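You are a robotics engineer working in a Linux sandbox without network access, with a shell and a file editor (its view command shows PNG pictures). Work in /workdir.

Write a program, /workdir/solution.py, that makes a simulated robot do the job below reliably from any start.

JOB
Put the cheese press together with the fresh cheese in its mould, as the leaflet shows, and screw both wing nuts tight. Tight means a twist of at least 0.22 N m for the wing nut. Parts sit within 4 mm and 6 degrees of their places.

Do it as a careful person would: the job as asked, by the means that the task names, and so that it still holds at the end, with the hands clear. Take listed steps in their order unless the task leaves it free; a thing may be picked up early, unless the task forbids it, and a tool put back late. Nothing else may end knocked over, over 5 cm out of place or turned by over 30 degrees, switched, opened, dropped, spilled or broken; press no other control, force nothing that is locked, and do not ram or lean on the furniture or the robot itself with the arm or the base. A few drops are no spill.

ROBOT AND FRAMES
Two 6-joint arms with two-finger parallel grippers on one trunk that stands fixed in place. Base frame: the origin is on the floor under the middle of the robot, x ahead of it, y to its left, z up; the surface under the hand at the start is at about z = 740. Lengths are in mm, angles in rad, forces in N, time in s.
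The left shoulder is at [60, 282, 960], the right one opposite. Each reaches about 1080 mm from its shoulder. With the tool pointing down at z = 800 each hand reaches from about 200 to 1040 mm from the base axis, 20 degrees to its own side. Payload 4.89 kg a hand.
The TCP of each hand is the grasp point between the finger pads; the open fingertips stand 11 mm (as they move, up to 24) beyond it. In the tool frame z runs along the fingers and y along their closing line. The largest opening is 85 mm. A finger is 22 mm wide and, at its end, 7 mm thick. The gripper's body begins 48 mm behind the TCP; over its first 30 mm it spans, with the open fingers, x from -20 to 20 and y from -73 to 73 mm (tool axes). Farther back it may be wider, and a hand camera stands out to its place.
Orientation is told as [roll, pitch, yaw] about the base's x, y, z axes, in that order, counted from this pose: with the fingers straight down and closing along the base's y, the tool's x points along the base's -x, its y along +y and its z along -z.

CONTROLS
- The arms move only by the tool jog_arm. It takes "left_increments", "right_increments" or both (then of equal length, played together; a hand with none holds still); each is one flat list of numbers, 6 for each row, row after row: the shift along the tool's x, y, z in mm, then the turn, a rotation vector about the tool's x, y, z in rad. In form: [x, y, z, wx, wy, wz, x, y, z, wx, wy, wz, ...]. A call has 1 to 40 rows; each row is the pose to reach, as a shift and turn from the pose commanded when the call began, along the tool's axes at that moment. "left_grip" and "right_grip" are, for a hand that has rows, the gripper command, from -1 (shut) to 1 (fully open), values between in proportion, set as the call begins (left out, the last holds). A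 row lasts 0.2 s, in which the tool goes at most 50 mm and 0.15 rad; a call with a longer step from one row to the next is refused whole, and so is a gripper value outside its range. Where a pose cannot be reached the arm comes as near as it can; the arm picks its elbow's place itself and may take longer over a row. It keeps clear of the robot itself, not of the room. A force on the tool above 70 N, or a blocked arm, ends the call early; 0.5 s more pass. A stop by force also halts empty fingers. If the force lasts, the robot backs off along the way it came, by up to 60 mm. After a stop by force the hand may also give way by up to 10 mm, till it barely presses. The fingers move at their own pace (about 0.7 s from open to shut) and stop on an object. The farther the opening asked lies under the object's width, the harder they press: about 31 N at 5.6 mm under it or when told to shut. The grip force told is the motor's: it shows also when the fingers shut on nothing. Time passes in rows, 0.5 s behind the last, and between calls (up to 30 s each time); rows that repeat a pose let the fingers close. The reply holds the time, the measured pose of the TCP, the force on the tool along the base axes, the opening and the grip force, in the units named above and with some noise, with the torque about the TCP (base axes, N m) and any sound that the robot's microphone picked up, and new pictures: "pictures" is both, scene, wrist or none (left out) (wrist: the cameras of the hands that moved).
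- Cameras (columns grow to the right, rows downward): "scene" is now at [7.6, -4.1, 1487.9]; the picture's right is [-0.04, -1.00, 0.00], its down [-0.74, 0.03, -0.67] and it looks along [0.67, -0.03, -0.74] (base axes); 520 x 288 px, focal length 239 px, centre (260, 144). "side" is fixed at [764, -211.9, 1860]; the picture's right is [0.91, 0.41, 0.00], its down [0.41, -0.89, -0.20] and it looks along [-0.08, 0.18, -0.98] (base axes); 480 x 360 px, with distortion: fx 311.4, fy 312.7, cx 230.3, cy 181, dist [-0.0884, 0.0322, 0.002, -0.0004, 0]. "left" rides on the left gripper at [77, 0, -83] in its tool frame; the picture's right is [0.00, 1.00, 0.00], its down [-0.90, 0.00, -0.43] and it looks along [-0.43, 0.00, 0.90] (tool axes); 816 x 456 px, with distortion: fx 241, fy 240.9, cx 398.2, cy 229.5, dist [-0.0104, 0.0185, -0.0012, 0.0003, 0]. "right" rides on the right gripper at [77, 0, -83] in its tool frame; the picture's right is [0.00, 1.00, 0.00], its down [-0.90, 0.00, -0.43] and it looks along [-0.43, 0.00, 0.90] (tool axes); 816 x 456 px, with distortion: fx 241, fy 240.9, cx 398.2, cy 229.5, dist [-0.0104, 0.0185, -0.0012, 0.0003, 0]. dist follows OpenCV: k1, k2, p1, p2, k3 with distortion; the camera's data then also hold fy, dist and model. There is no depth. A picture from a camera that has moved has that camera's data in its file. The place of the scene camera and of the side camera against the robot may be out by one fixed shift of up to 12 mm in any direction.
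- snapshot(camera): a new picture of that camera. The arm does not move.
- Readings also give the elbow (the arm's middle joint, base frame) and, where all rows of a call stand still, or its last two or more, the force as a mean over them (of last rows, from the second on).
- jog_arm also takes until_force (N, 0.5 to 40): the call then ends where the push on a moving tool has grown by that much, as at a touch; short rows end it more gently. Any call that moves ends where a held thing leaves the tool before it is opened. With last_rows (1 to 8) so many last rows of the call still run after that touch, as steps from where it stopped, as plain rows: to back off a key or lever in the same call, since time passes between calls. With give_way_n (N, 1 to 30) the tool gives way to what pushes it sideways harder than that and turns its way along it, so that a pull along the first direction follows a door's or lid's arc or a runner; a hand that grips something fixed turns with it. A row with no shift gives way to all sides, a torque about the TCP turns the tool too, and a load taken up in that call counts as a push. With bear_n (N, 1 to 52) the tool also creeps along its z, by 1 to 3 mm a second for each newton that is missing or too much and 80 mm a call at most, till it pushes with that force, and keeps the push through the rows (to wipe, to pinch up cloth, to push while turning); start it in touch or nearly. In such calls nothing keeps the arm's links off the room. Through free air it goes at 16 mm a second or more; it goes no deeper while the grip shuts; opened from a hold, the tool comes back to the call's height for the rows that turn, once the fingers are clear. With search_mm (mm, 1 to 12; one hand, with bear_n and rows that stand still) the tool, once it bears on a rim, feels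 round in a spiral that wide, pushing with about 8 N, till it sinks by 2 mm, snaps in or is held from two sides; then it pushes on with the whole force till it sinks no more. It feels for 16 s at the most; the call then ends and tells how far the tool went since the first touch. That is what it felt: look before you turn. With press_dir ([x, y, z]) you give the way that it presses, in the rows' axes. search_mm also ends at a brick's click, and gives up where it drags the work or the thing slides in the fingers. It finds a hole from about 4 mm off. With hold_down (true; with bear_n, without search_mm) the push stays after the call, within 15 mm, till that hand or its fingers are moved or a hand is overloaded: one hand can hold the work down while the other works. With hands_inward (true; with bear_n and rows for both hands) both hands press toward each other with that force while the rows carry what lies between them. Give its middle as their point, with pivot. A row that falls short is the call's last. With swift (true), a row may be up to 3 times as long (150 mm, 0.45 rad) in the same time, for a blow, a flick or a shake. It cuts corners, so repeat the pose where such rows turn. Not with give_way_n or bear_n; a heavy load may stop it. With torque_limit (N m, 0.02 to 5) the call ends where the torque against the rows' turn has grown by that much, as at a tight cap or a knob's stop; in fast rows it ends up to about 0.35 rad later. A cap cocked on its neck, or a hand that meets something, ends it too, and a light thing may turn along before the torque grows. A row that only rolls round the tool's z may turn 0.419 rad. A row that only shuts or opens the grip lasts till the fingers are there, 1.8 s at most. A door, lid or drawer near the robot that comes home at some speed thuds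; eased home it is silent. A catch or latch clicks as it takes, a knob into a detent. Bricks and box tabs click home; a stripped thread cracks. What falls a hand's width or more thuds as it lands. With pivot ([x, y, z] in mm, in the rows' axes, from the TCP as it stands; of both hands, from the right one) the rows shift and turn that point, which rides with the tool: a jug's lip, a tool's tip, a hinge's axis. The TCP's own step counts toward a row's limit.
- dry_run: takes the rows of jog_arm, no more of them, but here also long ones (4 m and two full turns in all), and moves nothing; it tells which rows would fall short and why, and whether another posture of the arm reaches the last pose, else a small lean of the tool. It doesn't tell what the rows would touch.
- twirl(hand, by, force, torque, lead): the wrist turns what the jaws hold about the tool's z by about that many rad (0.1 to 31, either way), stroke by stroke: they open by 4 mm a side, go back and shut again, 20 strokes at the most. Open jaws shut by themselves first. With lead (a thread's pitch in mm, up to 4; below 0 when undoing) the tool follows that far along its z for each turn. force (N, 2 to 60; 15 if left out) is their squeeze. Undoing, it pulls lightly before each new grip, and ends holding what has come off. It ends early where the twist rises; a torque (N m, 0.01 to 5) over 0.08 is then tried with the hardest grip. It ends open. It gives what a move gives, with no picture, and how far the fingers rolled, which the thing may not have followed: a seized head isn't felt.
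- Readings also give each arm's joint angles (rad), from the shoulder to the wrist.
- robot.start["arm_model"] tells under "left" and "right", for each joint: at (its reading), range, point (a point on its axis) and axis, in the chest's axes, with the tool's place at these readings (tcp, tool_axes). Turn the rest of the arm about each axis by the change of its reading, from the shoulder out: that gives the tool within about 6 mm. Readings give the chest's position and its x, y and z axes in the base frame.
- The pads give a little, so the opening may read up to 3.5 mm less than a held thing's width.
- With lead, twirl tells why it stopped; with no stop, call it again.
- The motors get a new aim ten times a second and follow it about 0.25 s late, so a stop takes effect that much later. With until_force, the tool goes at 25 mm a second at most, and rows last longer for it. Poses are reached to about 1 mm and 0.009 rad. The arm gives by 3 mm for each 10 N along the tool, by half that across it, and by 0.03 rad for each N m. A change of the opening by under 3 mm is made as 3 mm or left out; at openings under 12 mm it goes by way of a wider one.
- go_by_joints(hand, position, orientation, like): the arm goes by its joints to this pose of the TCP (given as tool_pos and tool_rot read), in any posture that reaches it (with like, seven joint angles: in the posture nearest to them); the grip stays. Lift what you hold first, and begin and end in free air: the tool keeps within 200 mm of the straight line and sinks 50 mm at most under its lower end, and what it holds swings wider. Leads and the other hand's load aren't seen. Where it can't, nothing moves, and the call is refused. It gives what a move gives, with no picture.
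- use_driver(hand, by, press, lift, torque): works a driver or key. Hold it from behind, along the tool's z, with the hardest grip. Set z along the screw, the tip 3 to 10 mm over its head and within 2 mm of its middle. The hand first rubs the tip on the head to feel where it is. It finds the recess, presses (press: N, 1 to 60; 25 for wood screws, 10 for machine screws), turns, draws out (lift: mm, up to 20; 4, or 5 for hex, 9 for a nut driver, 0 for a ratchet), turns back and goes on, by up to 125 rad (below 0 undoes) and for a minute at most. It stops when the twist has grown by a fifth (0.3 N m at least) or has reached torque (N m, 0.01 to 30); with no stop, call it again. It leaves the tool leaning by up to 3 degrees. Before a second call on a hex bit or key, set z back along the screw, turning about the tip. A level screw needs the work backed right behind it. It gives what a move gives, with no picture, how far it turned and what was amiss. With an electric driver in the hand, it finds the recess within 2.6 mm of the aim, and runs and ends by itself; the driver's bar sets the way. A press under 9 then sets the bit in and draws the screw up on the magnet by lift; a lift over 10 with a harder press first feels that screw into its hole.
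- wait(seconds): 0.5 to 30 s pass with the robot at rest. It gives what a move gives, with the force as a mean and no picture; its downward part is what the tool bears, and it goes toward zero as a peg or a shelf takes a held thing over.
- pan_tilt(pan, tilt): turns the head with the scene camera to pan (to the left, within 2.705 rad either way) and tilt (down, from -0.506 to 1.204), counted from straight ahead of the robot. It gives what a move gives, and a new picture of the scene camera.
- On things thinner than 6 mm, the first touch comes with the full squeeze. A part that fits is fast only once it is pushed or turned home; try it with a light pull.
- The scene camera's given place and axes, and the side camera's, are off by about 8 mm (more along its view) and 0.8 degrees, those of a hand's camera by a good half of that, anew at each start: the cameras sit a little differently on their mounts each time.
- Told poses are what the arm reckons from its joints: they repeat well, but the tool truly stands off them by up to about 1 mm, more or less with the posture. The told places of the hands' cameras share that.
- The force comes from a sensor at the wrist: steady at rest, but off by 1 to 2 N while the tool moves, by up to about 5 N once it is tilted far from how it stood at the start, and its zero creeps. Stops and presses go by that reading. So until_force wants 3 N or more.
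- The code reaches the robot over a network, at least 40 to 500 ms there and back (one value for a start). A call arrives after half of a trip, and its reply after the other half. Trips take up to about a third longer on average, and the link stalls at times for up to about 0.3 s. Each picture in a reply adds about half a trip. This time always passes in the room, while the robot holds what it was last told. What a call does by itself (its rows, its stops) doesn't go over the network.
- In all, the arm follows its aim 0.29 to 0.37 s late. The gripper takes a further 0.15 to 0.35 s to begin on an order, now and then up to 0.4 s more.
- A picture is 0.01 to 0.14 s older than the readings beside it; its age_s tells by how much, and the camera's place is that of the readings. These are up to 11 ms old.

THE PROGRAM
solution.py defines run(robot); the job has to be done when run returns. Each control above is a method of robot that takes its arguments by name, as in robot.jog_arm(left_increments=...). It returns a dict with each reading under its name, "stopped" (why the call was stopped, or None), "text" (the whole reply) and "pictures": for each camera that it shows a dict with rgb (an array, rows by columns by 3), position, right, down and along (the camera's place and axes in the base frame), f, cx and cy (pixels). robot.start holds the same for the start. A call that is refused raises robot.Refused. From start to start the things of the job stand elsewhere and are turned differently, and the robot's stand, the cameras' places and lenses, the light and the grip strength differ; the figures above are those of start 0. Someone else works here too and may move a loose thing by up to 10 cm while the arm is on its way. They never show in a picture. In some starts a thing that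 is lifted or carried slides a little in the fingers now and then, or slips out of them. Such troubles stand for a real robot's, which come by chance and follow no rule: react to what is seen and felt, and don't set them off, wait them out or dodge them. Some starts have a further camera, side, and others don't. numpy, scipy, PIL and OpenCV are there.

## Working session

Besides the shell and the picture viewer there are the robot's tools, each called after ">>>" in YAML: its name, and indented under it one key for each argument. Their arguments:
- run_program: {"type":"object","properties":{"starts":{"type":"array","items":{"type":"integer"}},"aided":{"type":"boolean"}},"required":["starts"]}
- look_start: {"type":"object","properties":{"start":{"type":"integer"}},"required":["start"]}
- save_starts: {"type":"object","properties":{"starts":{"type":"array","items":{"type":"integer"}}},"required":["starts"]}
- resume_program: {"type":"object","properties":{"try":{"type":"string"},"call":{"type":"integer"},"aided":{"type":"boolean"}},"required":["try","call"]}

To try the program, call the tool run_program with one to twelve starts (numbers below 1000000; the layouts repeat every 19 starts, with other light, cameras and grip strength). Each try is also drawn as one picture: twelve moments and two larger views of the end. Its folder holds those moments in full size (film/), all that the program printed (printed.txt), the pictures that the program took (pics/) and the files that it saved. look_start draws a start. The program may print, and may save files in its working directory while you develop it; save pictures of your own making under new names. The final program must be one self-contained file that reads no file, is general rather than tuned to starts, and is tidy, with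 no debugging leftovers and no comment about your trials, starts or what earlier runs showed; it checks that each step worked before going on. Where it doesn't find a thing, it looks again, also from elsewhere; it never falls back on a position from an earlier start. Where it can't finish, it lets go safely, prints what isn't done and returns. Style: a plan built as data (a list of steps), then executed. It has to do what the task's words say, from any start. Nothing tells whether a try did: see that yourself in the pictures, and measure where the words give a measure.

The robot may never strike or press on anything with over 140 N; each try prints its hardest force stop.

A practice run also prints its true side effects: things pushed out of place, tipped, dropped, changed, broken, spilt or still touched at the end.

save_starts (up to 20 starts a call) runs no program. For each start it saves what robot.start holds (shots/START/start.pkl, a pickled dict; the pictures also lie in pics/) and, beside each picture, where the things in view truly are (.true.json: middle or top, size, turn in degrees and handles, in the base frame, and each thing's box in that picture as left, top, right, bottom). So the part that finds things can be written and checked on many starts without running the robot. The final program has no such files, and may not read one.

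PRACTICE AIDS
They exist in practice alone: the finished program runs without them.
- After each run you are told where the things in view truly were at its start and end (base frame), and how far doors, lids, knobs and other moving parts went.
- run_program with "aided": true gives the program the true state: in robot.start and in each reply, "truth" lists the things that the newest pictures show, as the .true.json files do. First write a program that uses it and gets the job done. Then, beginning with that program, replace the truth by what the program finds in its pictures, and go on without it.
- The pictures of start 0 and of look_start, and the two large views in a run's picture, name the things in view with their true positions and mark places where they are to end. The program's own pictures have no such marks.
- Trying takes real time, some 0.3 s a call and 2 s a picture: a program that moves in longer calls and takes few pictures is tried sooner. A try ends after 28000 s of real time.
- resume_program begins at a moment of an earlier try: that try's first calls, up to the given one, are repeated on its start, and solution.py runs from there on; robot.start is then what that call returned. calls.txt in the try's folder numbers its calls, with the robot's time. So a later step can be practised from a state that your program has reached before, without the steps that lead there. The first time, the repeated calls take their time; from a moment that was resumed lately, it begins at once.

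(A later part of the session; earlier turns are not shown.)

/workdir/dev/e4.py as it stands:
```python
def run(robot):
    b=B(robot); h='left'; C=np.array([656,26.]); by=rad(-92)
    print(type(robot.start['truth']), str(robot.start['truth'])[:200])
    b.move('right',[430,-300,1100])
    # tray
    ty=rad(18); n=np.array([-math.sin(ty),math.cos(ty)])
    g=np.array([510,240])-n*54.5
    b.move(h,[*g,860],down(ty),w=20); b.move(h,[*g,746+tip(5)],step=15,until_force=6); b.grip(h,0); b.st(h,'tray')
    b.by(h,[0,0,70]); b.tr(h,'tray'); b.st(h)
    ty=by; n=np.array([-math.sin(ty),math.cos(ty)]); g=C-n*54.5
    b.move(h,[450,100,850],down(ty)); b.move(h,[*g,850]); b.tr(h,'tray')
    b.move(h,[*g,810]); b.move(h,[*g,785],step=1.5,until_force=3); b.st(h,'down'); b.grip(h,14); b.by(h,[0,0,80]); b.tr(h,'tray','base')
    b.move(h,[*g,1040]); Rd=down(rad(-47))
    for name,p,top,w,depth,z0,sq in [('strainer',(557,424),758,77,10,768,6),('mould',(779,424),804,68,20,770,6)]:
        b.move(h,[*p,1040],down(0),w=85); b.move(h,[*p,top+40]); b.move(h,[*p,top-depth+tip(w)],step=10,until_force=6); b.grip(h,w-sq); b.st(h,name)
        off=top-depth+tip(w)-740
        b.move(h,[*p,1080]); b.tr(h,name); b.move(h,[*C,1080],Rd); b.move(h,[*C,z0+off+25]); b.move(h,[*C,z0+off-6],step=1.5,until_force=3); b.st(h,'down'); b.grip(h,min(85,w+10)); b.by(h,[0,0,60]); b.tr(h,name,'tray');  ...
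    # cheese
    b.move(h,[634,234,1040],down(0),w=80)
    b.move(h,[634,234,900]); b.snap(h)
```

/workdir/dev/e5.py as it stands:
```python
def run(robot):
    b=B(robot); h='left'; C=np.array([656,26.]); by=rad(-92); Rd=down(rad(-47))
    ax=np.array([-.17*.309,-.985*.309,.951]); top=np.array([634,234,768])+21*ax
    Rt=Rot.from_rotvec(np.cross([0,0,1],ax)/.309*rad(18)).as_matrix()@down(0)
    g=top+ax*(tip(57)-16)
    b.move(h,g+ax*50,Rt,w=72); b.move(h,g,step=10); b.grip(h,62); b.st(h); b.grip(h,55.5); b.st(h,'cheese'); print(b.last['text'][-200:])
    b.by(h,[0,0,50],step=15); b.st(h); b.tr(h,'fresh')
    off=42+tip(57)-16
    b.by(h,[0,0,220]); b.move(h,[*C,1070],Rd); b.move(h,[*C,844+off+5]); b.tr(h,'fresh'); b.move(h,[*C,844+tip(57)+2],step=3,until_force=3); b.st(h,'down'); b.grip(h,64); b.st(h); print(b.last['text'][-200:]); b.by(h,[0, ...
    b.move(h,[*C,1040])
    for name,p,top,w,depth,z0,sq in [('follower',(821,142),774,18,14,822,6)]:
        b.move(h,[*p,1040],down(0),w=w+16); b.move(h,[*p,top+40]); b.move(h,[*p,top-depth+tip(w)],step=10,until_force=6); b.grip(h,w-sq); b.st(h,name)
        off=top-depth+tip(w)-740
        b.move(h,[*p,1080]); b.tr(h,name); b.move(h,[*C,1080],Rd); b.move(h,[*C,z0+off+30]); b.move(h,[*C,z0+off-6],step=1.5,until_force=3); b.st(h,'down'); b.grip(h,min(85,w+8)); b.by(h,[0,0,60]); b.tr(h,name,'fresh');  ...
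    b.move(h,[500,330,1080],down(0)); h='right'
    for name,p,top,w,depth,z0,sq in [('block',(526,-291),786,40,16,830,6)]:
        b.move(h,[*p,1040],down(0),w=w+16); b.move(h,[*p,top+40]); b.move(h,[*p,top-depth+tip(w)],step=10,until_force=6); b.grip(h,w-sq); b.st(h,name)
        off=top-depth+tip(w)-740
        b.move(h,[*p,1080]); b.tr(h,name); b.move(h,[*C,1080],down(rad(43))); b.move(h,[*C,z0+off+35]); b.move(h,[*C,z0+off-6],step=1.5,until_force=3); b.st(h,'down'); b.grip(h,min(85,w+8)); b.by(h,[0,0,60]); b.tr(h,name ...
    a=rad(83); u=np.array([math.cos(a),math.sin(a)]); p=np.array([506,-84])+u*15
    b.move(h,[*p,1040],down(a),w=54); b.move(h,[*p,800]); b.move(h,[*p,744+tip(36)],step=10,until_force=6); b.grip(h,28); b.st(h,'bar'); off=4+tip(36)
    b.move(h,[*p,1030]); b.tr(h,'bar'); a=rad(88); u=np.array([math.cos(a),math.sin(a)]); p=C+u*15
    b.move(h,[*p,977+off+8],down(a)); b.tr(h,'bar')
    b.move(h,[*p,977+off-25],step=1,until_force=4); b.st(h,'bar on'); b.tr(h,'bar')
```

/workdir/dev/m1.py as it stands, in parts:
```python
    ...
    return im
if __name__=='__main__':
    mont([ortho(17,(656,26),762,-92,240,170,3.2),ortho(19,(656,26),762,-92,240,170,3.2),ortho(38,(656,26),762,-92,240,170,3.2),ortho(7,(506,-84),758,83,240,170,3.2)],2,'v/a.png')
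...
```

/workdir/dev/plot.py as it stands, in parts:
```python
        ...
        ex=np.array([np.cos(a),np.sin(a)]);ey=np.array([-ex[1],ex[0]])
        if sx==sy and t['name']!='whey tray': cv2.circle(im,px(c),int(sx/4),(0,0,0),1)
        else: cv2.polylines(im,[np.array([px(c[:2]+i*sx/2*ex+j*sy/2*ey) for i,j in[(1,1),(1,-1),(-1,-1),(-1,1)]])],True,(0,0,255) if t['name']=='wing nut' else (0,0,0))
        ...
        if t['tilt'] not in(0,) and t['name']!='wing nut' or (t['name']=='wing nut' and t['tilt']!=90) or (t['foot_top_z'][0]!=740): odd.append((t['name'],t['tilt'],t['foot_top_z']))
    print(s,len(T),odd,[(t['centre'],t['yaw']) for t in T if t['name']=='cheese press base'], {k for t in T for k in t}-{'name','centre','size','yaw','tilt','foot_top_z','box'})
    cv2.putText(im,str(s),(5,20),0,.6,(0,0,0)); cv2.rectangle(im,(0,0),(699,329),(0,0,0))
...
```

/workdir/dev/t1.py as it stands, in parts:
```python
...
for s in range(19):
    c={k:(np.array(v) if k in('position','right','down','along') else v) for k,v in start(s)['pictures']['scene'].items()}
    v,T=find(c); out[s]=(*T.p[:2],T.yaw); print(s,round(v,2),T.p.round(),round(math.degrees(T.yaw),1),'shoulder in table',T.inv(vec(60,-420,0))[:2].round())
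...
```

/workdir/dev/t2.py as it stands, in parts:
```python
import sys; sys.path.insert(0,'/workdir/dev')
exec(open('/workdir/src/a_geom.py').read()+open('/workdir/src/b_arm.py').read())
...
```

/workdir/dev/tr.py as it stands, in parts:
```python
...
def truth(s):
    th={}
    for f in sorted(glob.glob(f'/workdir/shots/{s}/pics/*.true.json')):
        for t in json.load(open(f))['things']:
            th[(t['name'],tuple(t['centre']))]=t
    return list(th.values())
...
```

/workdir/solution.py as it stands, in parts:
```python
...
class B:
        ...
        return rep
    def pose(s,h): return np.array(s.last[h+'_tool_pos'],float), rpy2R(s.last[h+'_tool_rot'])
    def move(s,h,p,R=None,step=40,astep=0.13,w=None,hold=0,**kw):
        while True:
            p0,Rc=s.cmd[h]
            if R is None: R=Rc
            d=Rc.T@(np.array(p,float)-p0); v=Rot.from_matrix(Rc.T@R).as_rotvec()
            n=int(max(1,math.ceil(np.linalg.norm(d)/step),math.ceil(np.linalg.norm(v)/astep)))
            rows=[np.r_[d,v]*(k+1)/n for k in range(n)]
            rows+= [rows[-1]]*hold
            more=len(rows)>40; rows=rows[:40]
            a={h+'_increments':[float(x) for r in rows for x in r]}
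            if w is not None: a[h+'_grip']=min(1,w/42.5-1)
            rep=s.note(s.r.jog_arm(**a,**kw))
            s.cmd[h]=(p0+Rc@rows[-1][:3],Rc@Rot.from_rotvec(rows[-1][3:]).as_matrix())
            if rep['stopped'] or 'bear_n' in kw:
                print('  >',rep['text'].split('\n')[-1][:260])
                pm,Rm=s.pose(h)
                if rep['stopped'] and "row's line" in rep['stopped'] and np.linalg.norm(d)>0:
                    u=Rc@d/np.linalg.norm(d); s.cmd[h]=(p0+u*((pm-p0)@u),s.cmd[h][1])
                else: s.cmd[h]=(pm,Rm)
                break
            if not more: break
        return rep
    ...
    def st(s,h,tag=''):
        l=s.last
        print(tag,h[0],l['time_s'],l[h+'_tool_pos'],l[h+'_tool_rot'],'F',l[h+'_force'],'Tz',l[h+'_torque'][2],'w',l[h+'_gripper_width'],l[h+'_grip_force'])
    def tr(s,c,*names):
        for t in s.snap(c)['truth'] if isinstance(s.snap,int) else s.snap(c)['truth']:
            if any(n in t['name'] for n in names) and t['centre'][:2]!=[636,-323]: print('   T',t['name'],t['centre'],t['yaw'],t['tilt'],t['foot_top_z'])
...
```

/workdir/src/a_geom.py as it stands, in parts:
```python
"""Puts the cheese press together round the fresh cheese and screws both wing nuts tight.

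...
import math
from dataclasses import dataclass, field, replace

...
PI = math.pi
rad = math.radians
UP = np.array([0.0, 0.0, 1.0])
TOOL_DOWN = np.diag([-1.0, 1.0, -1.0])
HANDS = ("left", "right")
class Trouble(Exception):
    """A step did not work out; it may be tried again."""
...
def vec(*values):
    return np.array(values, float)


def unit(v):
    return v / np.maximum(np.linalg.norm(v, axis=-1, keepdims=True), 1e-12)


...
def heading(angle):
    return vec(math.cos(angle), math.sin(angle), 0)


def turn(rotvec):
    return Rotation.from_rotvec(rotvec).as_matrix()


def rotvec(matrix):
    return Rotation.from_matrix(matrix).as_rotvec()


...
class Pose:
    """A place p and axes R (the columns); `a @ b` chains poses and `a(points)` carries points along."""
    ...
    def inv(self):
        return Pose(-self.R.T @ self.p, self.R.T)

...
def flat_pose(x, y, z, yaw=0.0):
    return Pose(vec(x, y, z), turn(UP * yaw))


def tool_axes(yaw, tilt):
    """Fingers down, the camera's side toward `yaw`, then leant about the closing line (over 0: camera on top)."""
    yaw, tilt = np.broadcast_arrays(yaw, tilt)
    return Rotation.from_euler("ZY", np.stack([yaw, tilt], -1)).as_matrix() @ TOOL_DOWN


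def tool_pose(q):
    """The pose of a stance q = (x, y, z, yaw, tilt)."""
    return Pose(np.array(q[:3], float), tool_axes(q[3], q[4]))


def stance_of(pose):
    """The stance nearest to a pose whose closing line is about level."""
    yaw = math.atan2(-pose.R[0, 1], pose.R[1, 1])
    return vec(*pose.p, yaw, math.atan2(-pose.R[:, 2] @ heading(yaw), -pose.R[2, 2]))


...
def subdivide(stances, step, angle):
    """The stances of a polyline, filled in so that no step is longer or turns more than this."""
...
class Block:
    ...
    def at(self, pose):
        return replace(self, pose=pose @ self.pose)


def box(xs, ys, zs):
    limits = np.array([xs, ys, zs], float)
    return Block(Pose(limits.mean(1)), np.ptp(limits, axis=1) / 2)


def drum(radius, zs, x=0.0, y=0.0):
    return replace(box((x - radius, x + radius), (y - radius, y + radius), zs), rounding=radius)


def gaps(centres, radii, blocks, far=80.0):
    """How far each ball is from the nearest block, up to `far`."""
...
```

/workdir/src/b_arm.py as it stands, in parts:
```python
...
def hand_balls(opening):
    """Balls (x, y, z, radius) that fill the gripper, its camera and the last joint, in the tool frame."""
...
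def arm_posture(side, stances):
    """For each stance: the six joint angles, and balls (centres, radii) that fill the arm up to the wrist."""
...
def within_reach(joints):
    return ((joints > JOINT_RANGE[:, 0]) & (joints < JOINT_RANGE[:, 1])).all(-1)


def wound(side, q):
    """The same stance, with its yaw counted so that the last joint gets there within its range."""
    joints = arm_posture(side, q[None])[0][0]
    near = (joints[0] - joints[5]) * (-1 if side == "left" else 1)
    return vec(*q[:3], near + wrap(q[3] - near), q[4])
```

View /workdir/v/a.png

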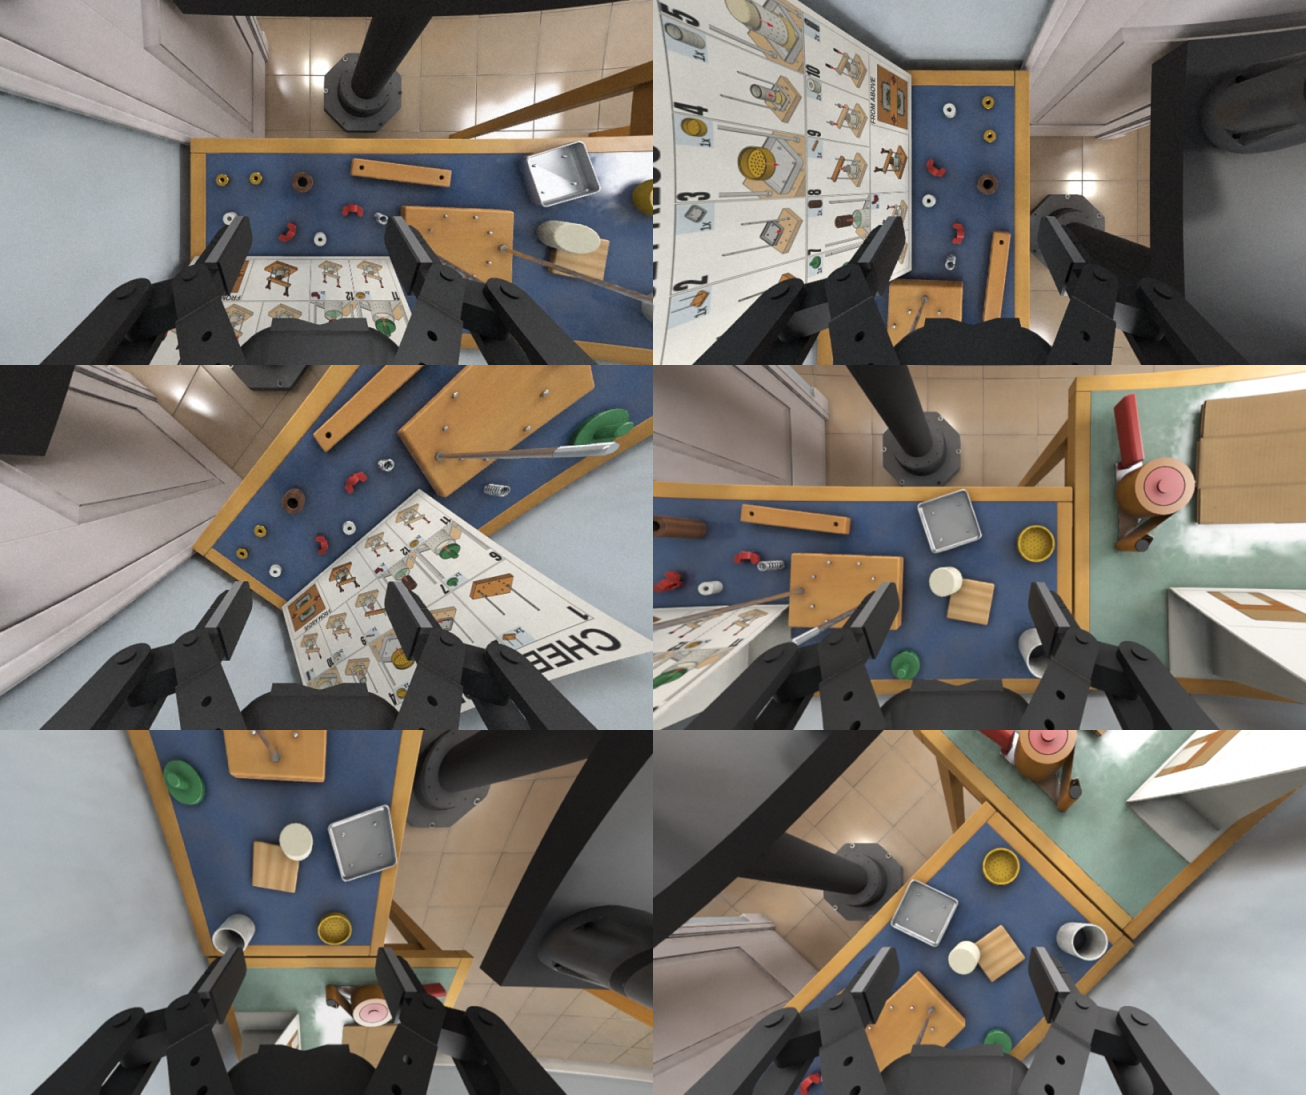

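```bash
cd /workdir/src; sed -i 's|"""Fingers down, the camera.s side toward `yaw`, then leant about the closing line (over 0: camera on top)."""|"""Fingers down and the camera looking toward `yaw`; a tilt over 0 leans the hand that way, camera on top."""|' a_geom.py
cat > c_parts.py <<'EOF'


# ---------------------------------------------------------------- the parts, each with its origin under its middle

class Solid:
    """A convex prism or cone stump: the outline `low` at the bottom and `high` at the top, anticlockwise."""

    def __init__(self, low, high, smooth=False):
        self.corners = np.vstack([low, high])
        next_low, next_high = np.roll(low, -1, 0), np.roll(high, -1, 0)
        sides = unit(np.cross(next_low - low, high - low))
        top = np.tile(unit(np.cross(high[1] - high[0], high[2] - high[1])), (len(low), 1))
        self.normals = np.vstack([sides, top[:1], -top[:1]])
        self.offsets = (self.normals * np.vstack([low, high[:1], low[:1]])).sum(1)
        self.starts, self.ends = np.vstack([low, high, low]), np.vstack([next_low, next_high, high])
        self.face_a, self.face_b = np.vstack([sides] * 3), np.vstack([-top, top, np.roll(sides, 1, 0)])
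        self.sharp = np.repeat([True, True, not smooth], len(low))

    def hides(self, points, eye):
        """Which of the points lie behind or inside this solid, seen from the eye."""
        depth = self.offsets - points @ self.normals.T - 0.3
        rate = (eye - points) @ self.normals.T
        cross = depth / np.where(np.abs(rate) < 1e-9, 1e-9, rate)
        return np.where(rate < 0, cross, 0).max(1, initial=0) < np.where(rate < 0, 1, cross).min(1, initial=1)


def circle(radius, z, x=0.0, y=0.0):
    angles = np.linspace(0, 2 * PI, int(np.clip(12 + radius, 16, 44)), endpoint=False)
    return np.stack([x + radius * np.cos(angles), y + radius * np.sin(angles), z + 0 * angles], -1)


def rectangle(half_x, half_y, z):
    return np.array([(half_x, -half_y, z), (half_x, half_y, z), (-half_x, half_y, z), (-half_x, -half_y, z)], float)


def cylinder(radius, z0, z1, x=0.0, y=0.0):
    return Solid(circle(radius, z0, x, y), circle(radius, z1, x, y), smooth=True)


def slab(half_x, half_y, z0, z1):
    return Solid(rectangle(half_x, half_y, z0), rectangle(half_x, half_y, z1))


@dataclass(eq=False)
class Kind:
    name: str
    half: tuple          # half length, half width
    height: float
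    colour: tuple        # as a camera with neutral colours sees it
    symmetry: float = 0  # the turn about its axis after which it looks the same; 0 for round things
    solids: list = None
    marks: list = ()     # closed outlines on its upper faces, such as holes
    blocks: list = None  # the room it takes up

    def __post_init__(self):
        (a, b), h = self.half, self.height
        self.solids = self.solids or [slab(a, b, 0, h) if self.symmetry else cylinder(a, 0, h)]
        self.blocks = self.blocks or [box((-a, a), (-b, b), (0, h)) if self.symmetry else drum(a, (0, h))]
        self.middle = UP * h / 2
        self.radius = math.hypot(a, b) if self.symmetry else a

    def balls(self):
        """Balls (x, y, z, radius) round the part, for carrying it clear of other things."""
        (a, b), h = self.half, self.height
        r = min(b, h / 2, 12)
        spread = [np.linspace(-(s - r), s - r, math.ceil(2 * (s - r) / r) + 1) for s in (a, b, h / 2)]
        points = np.array(list(itertools.product(*spread)))
        if not self.symmetry:
            points[:, :2] *= np.minimum(1, (a - r + 1e-6) / (np.hypot(*points.T[:2]) + 1e-6))[:, None]
        return np.c_[points + self.middle, np.full(len(points), r * 1.2)]


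ROD_APART, ROD_TOP, BASE_TOP = 85.0, 237.0, 31.0
RODS = (-ROD_APART, ROD_APART)

BASE = Kind("press base", (110, 75), BASE_TOP, (200, 135, 65), PI,
            blocks=[box((-110, 110), (-75, 75), (0, BASE_TOP + 8))] + [drum(4, (0, ROD_TOP), x) for x in RODS])
TRAY = Kind("whey tray", (55.5, 55.5), 20, (170, 170, 175), PI / 2)
STRAINER = Kind("strainer", (38.5, 38.5), 18, (185, 155, 40), marks=[circle(36, 18)])
MOULD = Kind("mould", (34, 34), 64, (215, 215, 210), marks=[circle(31.5, 64)])
CHEESE = Kind("cheese", (28.5, 28.5), 42, (225, 220, 190))
FOLLOWER = Kind("follower", (30, 30), 34, (50, 120, 60), solids=[cylinder(30, 0, 10), cylinder(9, 10, 34)],
                blocks=[drum(30, (0, 10)), drum(9, (0, 34))])
PUSHER = Kind("pusher block", (20, 20), 46, (105, 60, 35), marks=[circle(10, 46)])
BAR = Kind("bar", (105, 18), 18, (200, 130, 60), PI, marks=[circle(5, 18, x) for x in RODS])
SPACER = Kind("spacer", (13, 13), 14, (220, 220, 215), marks=[circle(4.7, 14)])
SPRING = Kind("spring", (9.5, 9.5), 38, (165, 168, 175))
COLLAR = Kind("collar", (13, 13), 8, (170, 135, 50), marks=[circle(4.7, 8)])
NUT = Kind("wing nut", (21.5, 9.5), 24, (175, 45, 45), PI, solids=[cylinder(9.5, 0, 14)])
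BOARD = Kind("board", (42.5, 42.5), 10, (205, 155, 90), PI / 2)


@dataclass(eq=False)
class Thing:
    kind: Kind
    pose: Pose
    fitted: bool = False  # put in its place in the press

    @property
    def centre(self):
        return self.pose(self.kind.middle)

    def blocks(self):
        return [block.at(self.pose) for block in self.kind.blocks]


# ---------------------------------------------------------------- the work place, counted from the middle of the mat

TABLE_Z = 740.0
MAT_HALF, TABLE_HALF = vec(196.5, 490.5), vec(228.5, 522.5)
LEAFLET_WIDTH, LEAFLET_LENGTH, LEAFLET_LEAN = 427.0, 309.0, rad(30.5)
ROOM = [box((-229, 229), (-523, 523), (-60, 0)),          # table
        box((238, 500), (-800, 1200), (-740, 1500)),      # back wall
        box((-1500, 500), (-800, -535), (-740, 1500)),    # side wall with the door
        drum(28, (208, 264), -330, -520),                 # door knob
        box((-600, 229), (523, 1200), (-60, 0)),          # the next table
        box((-450, 229), (590, 1200), (0, 110)),          # what lies on it
        box((-20, 229), (680, 1200), (0, 280))]           # its leaflet
UNSEEN = box((-229, 229), (-523, 523), (0, 275))          # nothing on the table stands higher
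LEAFLET_BLOCKS = [box((0, 8), (-LEAFLET_WIDTH, 0), (0, LEAFLET_LENGTH)).at(Pose(vec(0, 0, 0), turn((0, LEAFLET_LEAN, 0)))),
                  box((75, 200), (-LEAFLET_WIDTH, 0), (0, 125)), box((130, 200), (-LEAFLET_WIDTH, 0), (0, 220))]


class World:
    """What is known of the table and the things on it."""

    def __init__(self):
        self.table = None
        self.leaflet = None  # the pose of its lower left corner
        self.things = []
        self.surveyed = False

    def blocks(self, without=()):
        blocks = [block.at(self.table) for block in ROOM + ([] if self.surveyed else [UNSEEN])]
        if self.leaflet:
            blocks += [block.at(self.leaflet) for block in LEAFLET_BLOCKS]
        return blocks + [block for thing in self.things if thing not in without for block in thing.blocks()]

    def every(self, kind):
        return [thing for thing in self.things if thing.kind is kind]
EOF
cat > e_hand.py <<'EOF'


# ---------------------------------------------------------------- moving a hand

class Dropped(Trouble):
    """The held thing has left the fingers."""


class Hand:
    """One arm: moves it by stances (x, y, z, yaw, tilt), clear of all that is known, and looks through its camera."""

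    MARGIN = 18.0

    def __init__(self, robot, side, world):
        self.robot, self.side, self.world = robot, side, world
        self.other = None
        self.reading = robot.start
        self.aim = self.measured
        self.q = wound(side, stance_of(self.aim))
        self.opening = FULL_OPENING
        self.camera = HandCamera(robot.start["pictures"][side], self.aim)
        self.thing = None  # what it holds,
        self.hold = None   # and that thing's pose in the tool frame

    # readings

    def read(self, name):
        return self.reading[f"{self.side}_{name}"]

    @property
    def measured(self):
        return Pose(vec(*self.read("tool_pos")), Rotation.from_euler("xyz", self.read("tool_rot")).as_matrix() @ TOOL_DOWN)

    @property
    def width(self):
        return self.read("gripper_width")

    def look(self):
        return self.camera.view(self.robot.snapshot(camera=self.side)["pictures"][self.side], self.width)

    # keeping clear

    def clearance(self, stances, opening=None, without=(), load=None):
        """The least gap of arm, hand and load (a thing and its hold) at each stance; very low where out of reach."""
        stances = np.atleast_2d(stances)
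        joints, arm, arm_radii = arm_posture(self.side, stances)
        balls = hand_balls(self.opening if opening is None else opening)
        if load:
            carried = load[0].kind.balls()
            balls = np.vstack([balls, np.c_[load[1](carried[:, :3]), carried[:, 3]]])
            without = (*without, load[0])
        hand = np.einsum("nij,kj->nki", tool_axes(stances[:, 3], stances[:, 4]), balls[:, :3]) + stances[:, None, :3]
        blocks = self.world.blocks(without) + self.other.outline()
        gap = gaps(np.concatenate([arm, hand], 1), np.r_[arm_radii, balls[:, 3]], blocks, far=2 * self.MARGIN).min(1)
        return np.where(within_reach(joints), gap, -1000.0)

    def outline(self):
        """This arm as an obstacle to the other one."""
        _, centres, radii = arm_posture(self.side, self.q[None])
        balls = [*zip(centres[0, ::2], radii[::2] + 15), (self.aim(UP * -40), 85), (self.aim(UP * -130), 105)]
        return [drum(r, (c[2] - r, c[2] + r), *c[:2]) for c, r in balls]

    def find_way(self, goal, lowest):
        """A path that keeps as low as what lies under it allows, and between its ends no lower than `lowest`."""
        load = self.thing and (self.thing, self.hold)
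        ends = self.clearance([self.q, goal], load=load)
        if ends[1] < -100:
            raise Trouble("that place is out of reach")

        def clear(path):
            steps = subdivide(path, 8, 0.05)
            away = np.linalg.norm((steps[:, None] - [self.q, goal]) * (1, 1, 1, 60, 200), axis=2)
            needed = np.minimum(np.minimum(ends, 6) - 1.5 + (away - 25).clip(0) / 12, self.MARGIN / 2).min(1)
            return (self.clearance(steps, load=load) >= needed).all()

        if np.linalg.norm((goal - self.q)[:2]) < 25 and clear([self.q, goal]):
            return [goal]
        chance = np.random.default_rng(0)
        for attempt in range(40):
            between = []
            for share in np.linspace(0, 1, min(2, (attempt + 7) // 8) + 2)[1:-1]:
                q = self.q + (goal - self.q) * (share + chance.uniform(-0.5, 0.5, 5)).clip(0, 1)
                between.append(vec(*(q[:2] + chance.normal(0, 30 + 3 * attempt, 2)), 0, q[3], q[4] * chance.random()))
            route = subdivide(np.array([self.q, *between, goal]) * (1, 1, 0, 1, 1), 18, 0.1)
            heights = lowest + np.arange(0, max(1160 - lowest, 60), 20.0)
            grid = route[:, None] + heights[:, None] * (0, 0, 1, 0, 0)
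            free = self.clearance(grid.reshape(-1, 5), load=load).reshape(len(route), -1)
            free = free >= np.minimum(self.MARGIN, free.max(1, keepdims=True) - 1)
            floor = heights[free.argmax(1)]
            floor[[0, -1]] = np.maximum(floor[[0, -1]], (self.q[2], goal[2]))
            apart = np.abs(np.arange(len(route))[:, None] - np.arange(len(route)))
            for profile in ((floor - 30 * (apart - 1).clip(0)).max(1), np.full(len(route), floor.max())):
                path = [self.q, *(route + profile[:, None] * (0, 0, 1, 0, 0)), goal]
                if clear(path):
                    return path[1:]
        raise Trouble("no clear way there")

    # moving

    def jog(self, poses, opening=None, **options):
        """One call of the arm through these poses; keeps count of what it has been told."""
        rows = [self.aim.inv @ pose for pose in poses]
        options[f"{self.side}_increments"] = [float(v) for row in rows for v in (*row.p, *rotvec(row.R))]
        if opening is not None:
            self.opening = float(np.clip(opening, 0, FULL_OPENING))
            options[f"{self.side}_grip"] = 2 * self.opening / FULL_OPENING - 1
        self.reading = self.robot.jog_arm(**options)
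        stopped, start, now = self.reading["stopped"], self.aim, self.measured
        if stopped and "row's line" in stopped:
            way = unit(poses[-1].p - start.p)
            self.aim = Pose(start.p + way * ((now.p - start.p) @ way), poses[-1].R)
        elif stopped or {"bear_n", "give_way_n"} & set(options):
            self.aim = now
        else:
            self.aim = poses[-1]
        self.q = wound(self.side, stance_of(self.aim))
        if stopped and "left the tool" in stopped:
            raise Dropped("it has slipped out of the fingers")
        return stopped

    def move(self, *stances, step=36.0, angle=0.135, rest=0, **options):
        """Goes through the stances in straight lines. Returns why it stopped short, if it did."""
        rows = subdivide([self.q, *stances], step, angle)[1:]
        rows = np.vstack([rows] + [rows[-1:]] * rest)
        while len(rows):
            turned = np.linalg.norm(rows[:40, 3:] - self.q[3:], axis=1)
            count = int(np.argmax(np.r_[turned > 3.0, True]))
            stopped = self.jog([tool_pose(q) for q in rows[:count]], **options)
            if stopped:
                return stopped
            rows = rows[count:]
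        return None

    def go(self, *stances, **options):
        """A move through free air, which has to arrive. What it falls short by is allowed for in the next one."""
        stopped = self.move(*stances, **options)
        miss = self.aim.inv @ self.measured
        if stopped or np.linalg.norm(miss.p) > 6 or np.linalg.norm(rotvec(miss.R)) > 0.06:
            self.aim = self.measured
            self.q = wound(self.side, stance_of(self.aim))
            raise Trouble(f"the {self.side} arm did not get there ({stopped})")
        self.aim = self.aim @ Pose(miss.p / 2, turn(rotvec(miss.R) / 2))

    def travel(self, goal, lowest=TABLE_Z + 110, **options):
        path = self.find_way(wound(self.side, goal), lowest)
        self.go(*thinned([self.q, *path]), rest=1, step=26.0 if self.thing else 36.0, **options)

    def set_opening(self, opening):
        self.jog([self.aim], opening)


def thinned(path):
    """The corners of a path, without its start and the points that lie on a straight stretch."""
    path = np.array(path)
    path = path[np.r_[True, np.abs(np.diff(path, axis=0)).max(1) > 1e-6]]
    ways = unit(np.diff(path, axis=0) * (1, 1, 1, 200, 200))
    return [*path[1:-1][(ways[:-1] * ways[1:]).sum(1) < 0.9999], path[-1]]
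EOF
cat > d_view.py <<'EOF'


# ---------------------------------------------------------------- pictures and cameras

def told_pose(picture):
    """The camera's pose as the robot tells it: x to the picture's right, y down, z ahead."""
    u, _, v = np.linalg.svd(np.array([picture["right"], picture["down"], picture["along"]], float).T)
    return Pose(vec(*picture["position"]), u @ v)


class View:
    """A picture with the lens and the pose it was taken from."""

    def __init__(self, picture, camera=None, opening=None):
        self.rgb = np.ascontiguousarray(picture["rgb"], np.uint8)
        self.focal = vec(picture["f"], picture.get("fy", picture["f"]))
        self.centre = vec(picture["cx"], picture["cy"])
        self.dist = vec(*picture.get("dist", [0] * 5))
        self.told = told_pose(picture)
        self.camera, self.opening = camera, opening

    @property
    def pose(self):
        return self.told @ self.camera.correction if self.camera else self.told

    @property
    def tool(self):
        return self.told @ self.camera.mount.inv

    def project(self, points):
        """Pixels of points in the base frame; points that the lens can't see land far outside."""
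        local = self.pose.inv(points)
        x, y = (local[..., i] / np.maximum(local[..., 2], 1) for i in (0, 1))
        k1, k2, p1, p2, k3 = self.dist
        r2 = np.minimum(x * x + y * y, 5)
        scale = 1 + r2 * (k1 + r2 * (k2 + r2 * k3))
        x, y = x * scale + 2 * p1 * x * y + p2 * (r2 + 2 * x * x), y * scale + 2 * p2 * x * y + p1 * (r2 + 2 * y * y)
        return np.where(local[..., 2:] > 1, np.stack([x, y], -1) * self.focal + self.centre, -1e4).clip(-1e4, 1e4)

    def sight_lines(self, pixels):
        """Unit rays through these pixels, in the camera's own frame."""
        matrix = np.vstack([np.c_[np.diag(self.focal), self.centre], UP])
        flat = cv2.undistortPointsIter(np.reshape(pixels, (-1, 1, 2)).astype(float), matrix, self.dist, None, None, (3, 30, 1e-6))
        return unit(np.c_[flat[:, 0], np.ones(len(flat))])

    def plan_view(self, image, frame, half, cell):
        """The image as seen from above on the xy plane of `frame`: rows along x, columns along y."""
        xs, ys = (np.arange(-int(h / cell), int(h / cell) + 1) * cell for h in half)
        grid = np.stack(np.meshgrid(xs, ys, 0.0, indexing="ij"), -1)[:, :, 0]
        return cv2.remap(image, self.project(frame(grid)).astype(np.float32), None, cv2.INTER_LINEAR)


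class HandCamera:
    def __init__(self, picture, tool):
        self.mount = tool.inv @ told_pose(picture)
        self.correction = Pose(vec(0, 0, 0))

    def view(self, picture, opening):
        return View(picture, self, opening)


def find_table(views):
    """Roughly where the middle of the blue mat lies, from its border with the wooden frame."""
    cell, half = 5.0, (480, 850)
    x, y = np.meshgrid(*(np.arange(-int(h / cell), int(h / cell) + 1) * cell for h in TABLE_HALF), indexing="ij")
    outside = np.maximum(np.abs(x) - MAT_HALF[0], np.abs(y) - MAT_HALF[1])
    mat, frame = (-20 < outside) & (outside < 0), (0 < outside) & (outside < 20)
    border = (mat / mat.sum() - frame / frame.sum()).astype(np.float32)
    blueness = [np.log((v.rgb[..., 2] + 8.0) / (v.rgb[..., 0] + 8.0)).clip(-0.8, 0.6).astype(np.float32) for v in views]
    best = (0, None)
    for yaw in np.radians(np.arange(-15, 15.5)):
        guess = flat_pose(650, -50, TABLE_Z, yaw)
        above = sum(view.plan_view(image, guess, half, cell) for view, image in zip(views, blueness))
        _, score, _, (j, i) = cv2.minMaxLoc(cv2.matchTemplate(above, border, cv2.TM_CCORR))
        if score > best[0]:
            best = (score, guess @ Pose(vec(i * cell - half[0] - x[0, 0], j * cell - half[1] - y[0, 0], 0)))
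    if best[0] < 0.2:
        raise Trouble("the table is not in view")
    return best[1]
EOF
cat > /workdir/dev/col1.py <<'EOF'

import pickle
NAMES={'cheese press base':BASE,'whey tray':TRAY,'mould strainer':STRAINER,'cheese mould':MOULD,'fresh cheese':CHEESE,'press follower':FOLLOWER,'pusher block':PUSHER,'press bar':BAR,'spring spacer':SPACER,'press spring':SPRING,'brass collar':COLLAR,'wing nut':NUT}
def run(robot):
    np.set_printoptions(precision=1,suppress=True,linewidth=150)
    world=World(); world.table=find_table([View(p) for p in robot.start['pictures'].values()]); print(world.table.p,world.table.yaw)
    H={s:Hand(robot,s,world) for s in HANDS}; H['left'].other=H['right']; H['right'].other=H['left']
    out=[]; truth={}
    def shot(h,tag):
        r=robot.snapshot(camera=h.side); out.append(dict(side=h.side,tag=tag,pic=r['pictures'][h.side],truth=r['truth'],q=h.q,w=h.width,meas=(h.measured.p,h.measured.R)))
        print(tag,h.side,h.reading['time_s'],h.measured.p-h.q[:3],1000*rotvec(h.measured.R.T@tool_pose(h.q).R))
        for t in r['truth']:
            k=NAMES[t['name']]; same=[x for x in world.every(k) if np.linalg.norm(x.centre[:2]-t['centre'][:2])<5]
            if same: continue
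            if len(world.every(k))>=(2 if k in(SPACER,SPRING,COLLAR,NUT) else 1): print('moved',t['name'],t['centre'])
            P=flat_pose(*t['centre'][:2],t['foot_top_z'][0] if k is CHEESE else 740,rad(t['yaw']))
            if k is NUT: R=P.R@turn((PI/2,0,0)); P=Pose(vec(*t['centre'])-R@k.middle,R)
            world.things.append(Thing(k,P))
    def park(h):
        s=1 if h.side=='left' else -1
        c=np.array([wound(h.side,vec(x,s*y,1130,0,0)) for x in(360,420) for y in(430,380,330,280,230)]); g=h.clearance(c)
        h.travel(c[np.argmax(g.clip(max=30))])
    for h in H.values(): h.go(vec(*h.q[:2],max(h.q[2],1060),0,0))
    park(H['right'])
    for side,s in(('left',1),('right',-1)):
        h=H[side]
        for x,y,z,yaw,tilt in[(20,370,1060,0,.2),(-40,230,1060,90,0),(-40,230,1060,0,0),(-40,230,1060,-90,0),(-40,230,1060,-160,0),(-60,200,1100,-30,.45),(60,20,1060,0,.2)]:
            for pull in(0,40,80,120):
                q=wound(side,vec(*world.table(vec(x-pull/2,s*(y-pull*(1 if y>300 else -1 if y<100 else 0)),0))[:2],z,rad(yaw)*s,tilt))
                if h.clearance(q)[0]>12: h.travel(q); shot(h,'survey'); break
            else: print('skip',x,y,yaw)
        park(h)
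    world.surveyed=True; world.leaflet=world.table@flat_pose(-30,-70,0)
    rng=np.random.default_rng(int(abs(robot.start['left_tool_pos'][0]*10)))
    for side,s in(('right',-1),('left',1)):
        h=H[side]
        for t in sorted(world.things,key=lambda t:-s*t.centre[1]):
            if (t.centre[1]-world.table.p[1])*s<0 and t.kind is not BASE: continue
            top=t.kind.height if t.kind is not BASE else 265
            c=np.array([wound(side,vec(*t.centre[:2],740+top+up,yaw,0)) for up in(55,90,130) for yaw in rng.uniform(-2,2,8)]); g=h.clearance(c)
            if g.max()<15: print('no look',t.kind.name); continue
            try: h.travel(c[np.argmax(g>=15)]); shot(h,t.kind.name)
            except Trouble as e: print('trouble',t.kind.name,e)
        park(h)
    pickle.dump(dict(start=robot.start,shots=out),open('data.pkl','wb'))
EOF
cd /workdir; cat > dev/mk.sh <<'EOF'
#!/bin/bash
cd /workdir; cat src/[a-z]_*.py "$@" > solution.py; python -m py_compile solution.py
EOF
chmod +x dev/mk.sh; dev/mk.sh dev/col1.py
cat > dev/fake.py <<'EOF'
"""kinematic stand-in robot for checking motion code offline"""
import sys; sys.path.insert(0,'/workdir/dev')
import numpy as np, tr, time
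from scipy.spatial.transform import Rotation as Rot
R0=np.diag([-1.,1,-1])
class Fake:
    class Refused(Exception): pass
    def __init__(s,n):
        s.start=tr.start(n); s.r=dict(s.start); s.n=n; s.calls=0
        s.P={h:(np.array(s.r[h+'_tool_pos']),Rot.from_euler('xyz',s.r[h+'_tool_rot']).as_matrix()@R0) for h in('left','right')}
    def jog_arm(s,**k):
        s.calls+=1; r=dict(s.r)
        for h in s.P:
            if h+'_increments' not in k: continue
            rows=np.reshape(k[h+'_increments'],(-1,6)); assert 1<=len(rows)<=40
            a=np.vstack([np.zeros(6),rows]); assert np.linalg.norm(np.diff(a[:,:3],axis=0),axis=1).max()<=50
            Q=Rot.from_rotvec(a[:,3:]); d=(Q[:-1].inv()*Q[1:]).as_rotvec(); assert ((np.linalg.norm(d,axis=1)<=.15)|(np.linalg.norm(d[:,:2],axis=1)<.01)).all()
            p,R=s.P[h]; s.P[h]=p,R=p+R@rows[-1,:3],R@Q[-1].as_matrix()
            r[h+'_tool_pos']=p; r[h+'_tool_rot']=Rot.from_matrix(R@R0).as_euler('xyz'); r['time_s']=round(r['time_s']+.2*len(rows)+.8,1)
            if h+'_grip' in k: r[h+'_gripper_width']=(k[h+'_grip']+1)*42.5
        s.r=r; return r
    def snapshot(s,camera): return dict(pictures=s.start['pictures'],truth=tr.truth(s.n))
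if __name__=='__main__':
    g={}; exec(open('/workdir/solution.py').read().replace("from dataclasses","__name__='__main__'\nfrom dataclasses"),g)
    for n in map(int,sys.argv[1:]):
        f=Fake(n); t=time.time(); g['run'](f); print('== layout',n,'calls',f.calls,'sim',f.r['time_s'],'cpu',round(time.time()-t))
EOF
cd v; python ../dev/fake.py 0 7 9 17 2>&1 | grep -v "0\. *\]$" | tail -30
```

```text
[664.5 -19.7 740. ] 0.017453292519943295
no look collar
no look spacer
no look collar
== layout 0 calls 36 sim 133.0 cpu 1
[ 660. -220.  740.] 0.0
skip -40 230 -160
no look spring
no look wing nut
no look press base
== layout 7 calls 35 sim 118.6 cpu 1
[ 715. -160.  740.] 0.0
no look wing nut
no look collar
no look press base
== layout 9 calls 35 sim 123.2 cpu 1
[660. -15. 740.] 0.0
no look wing nut
no look collar
no look wing nut
no look spacer
no look follower
== layout 17 calls 33 sim 117.8 cpu 1
```

```bash
cd /workdir; sed -i "s|world.table@flat_pose(-30,-70,0)|world.table@flat_pose(-35 if abs(robot.start['left_tool_pos'][1]-429)<15 else 15,-75,0)|; s|for up in(55,90,130) for yaw in rng.uniform(-2,2,8)|for up in(55,90,130) for yaw in rng.uniform(-2.5,2.5,14)|" dev/col1.py; dev/mk.sh dev/col1.py
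```

```text
(no output)
```

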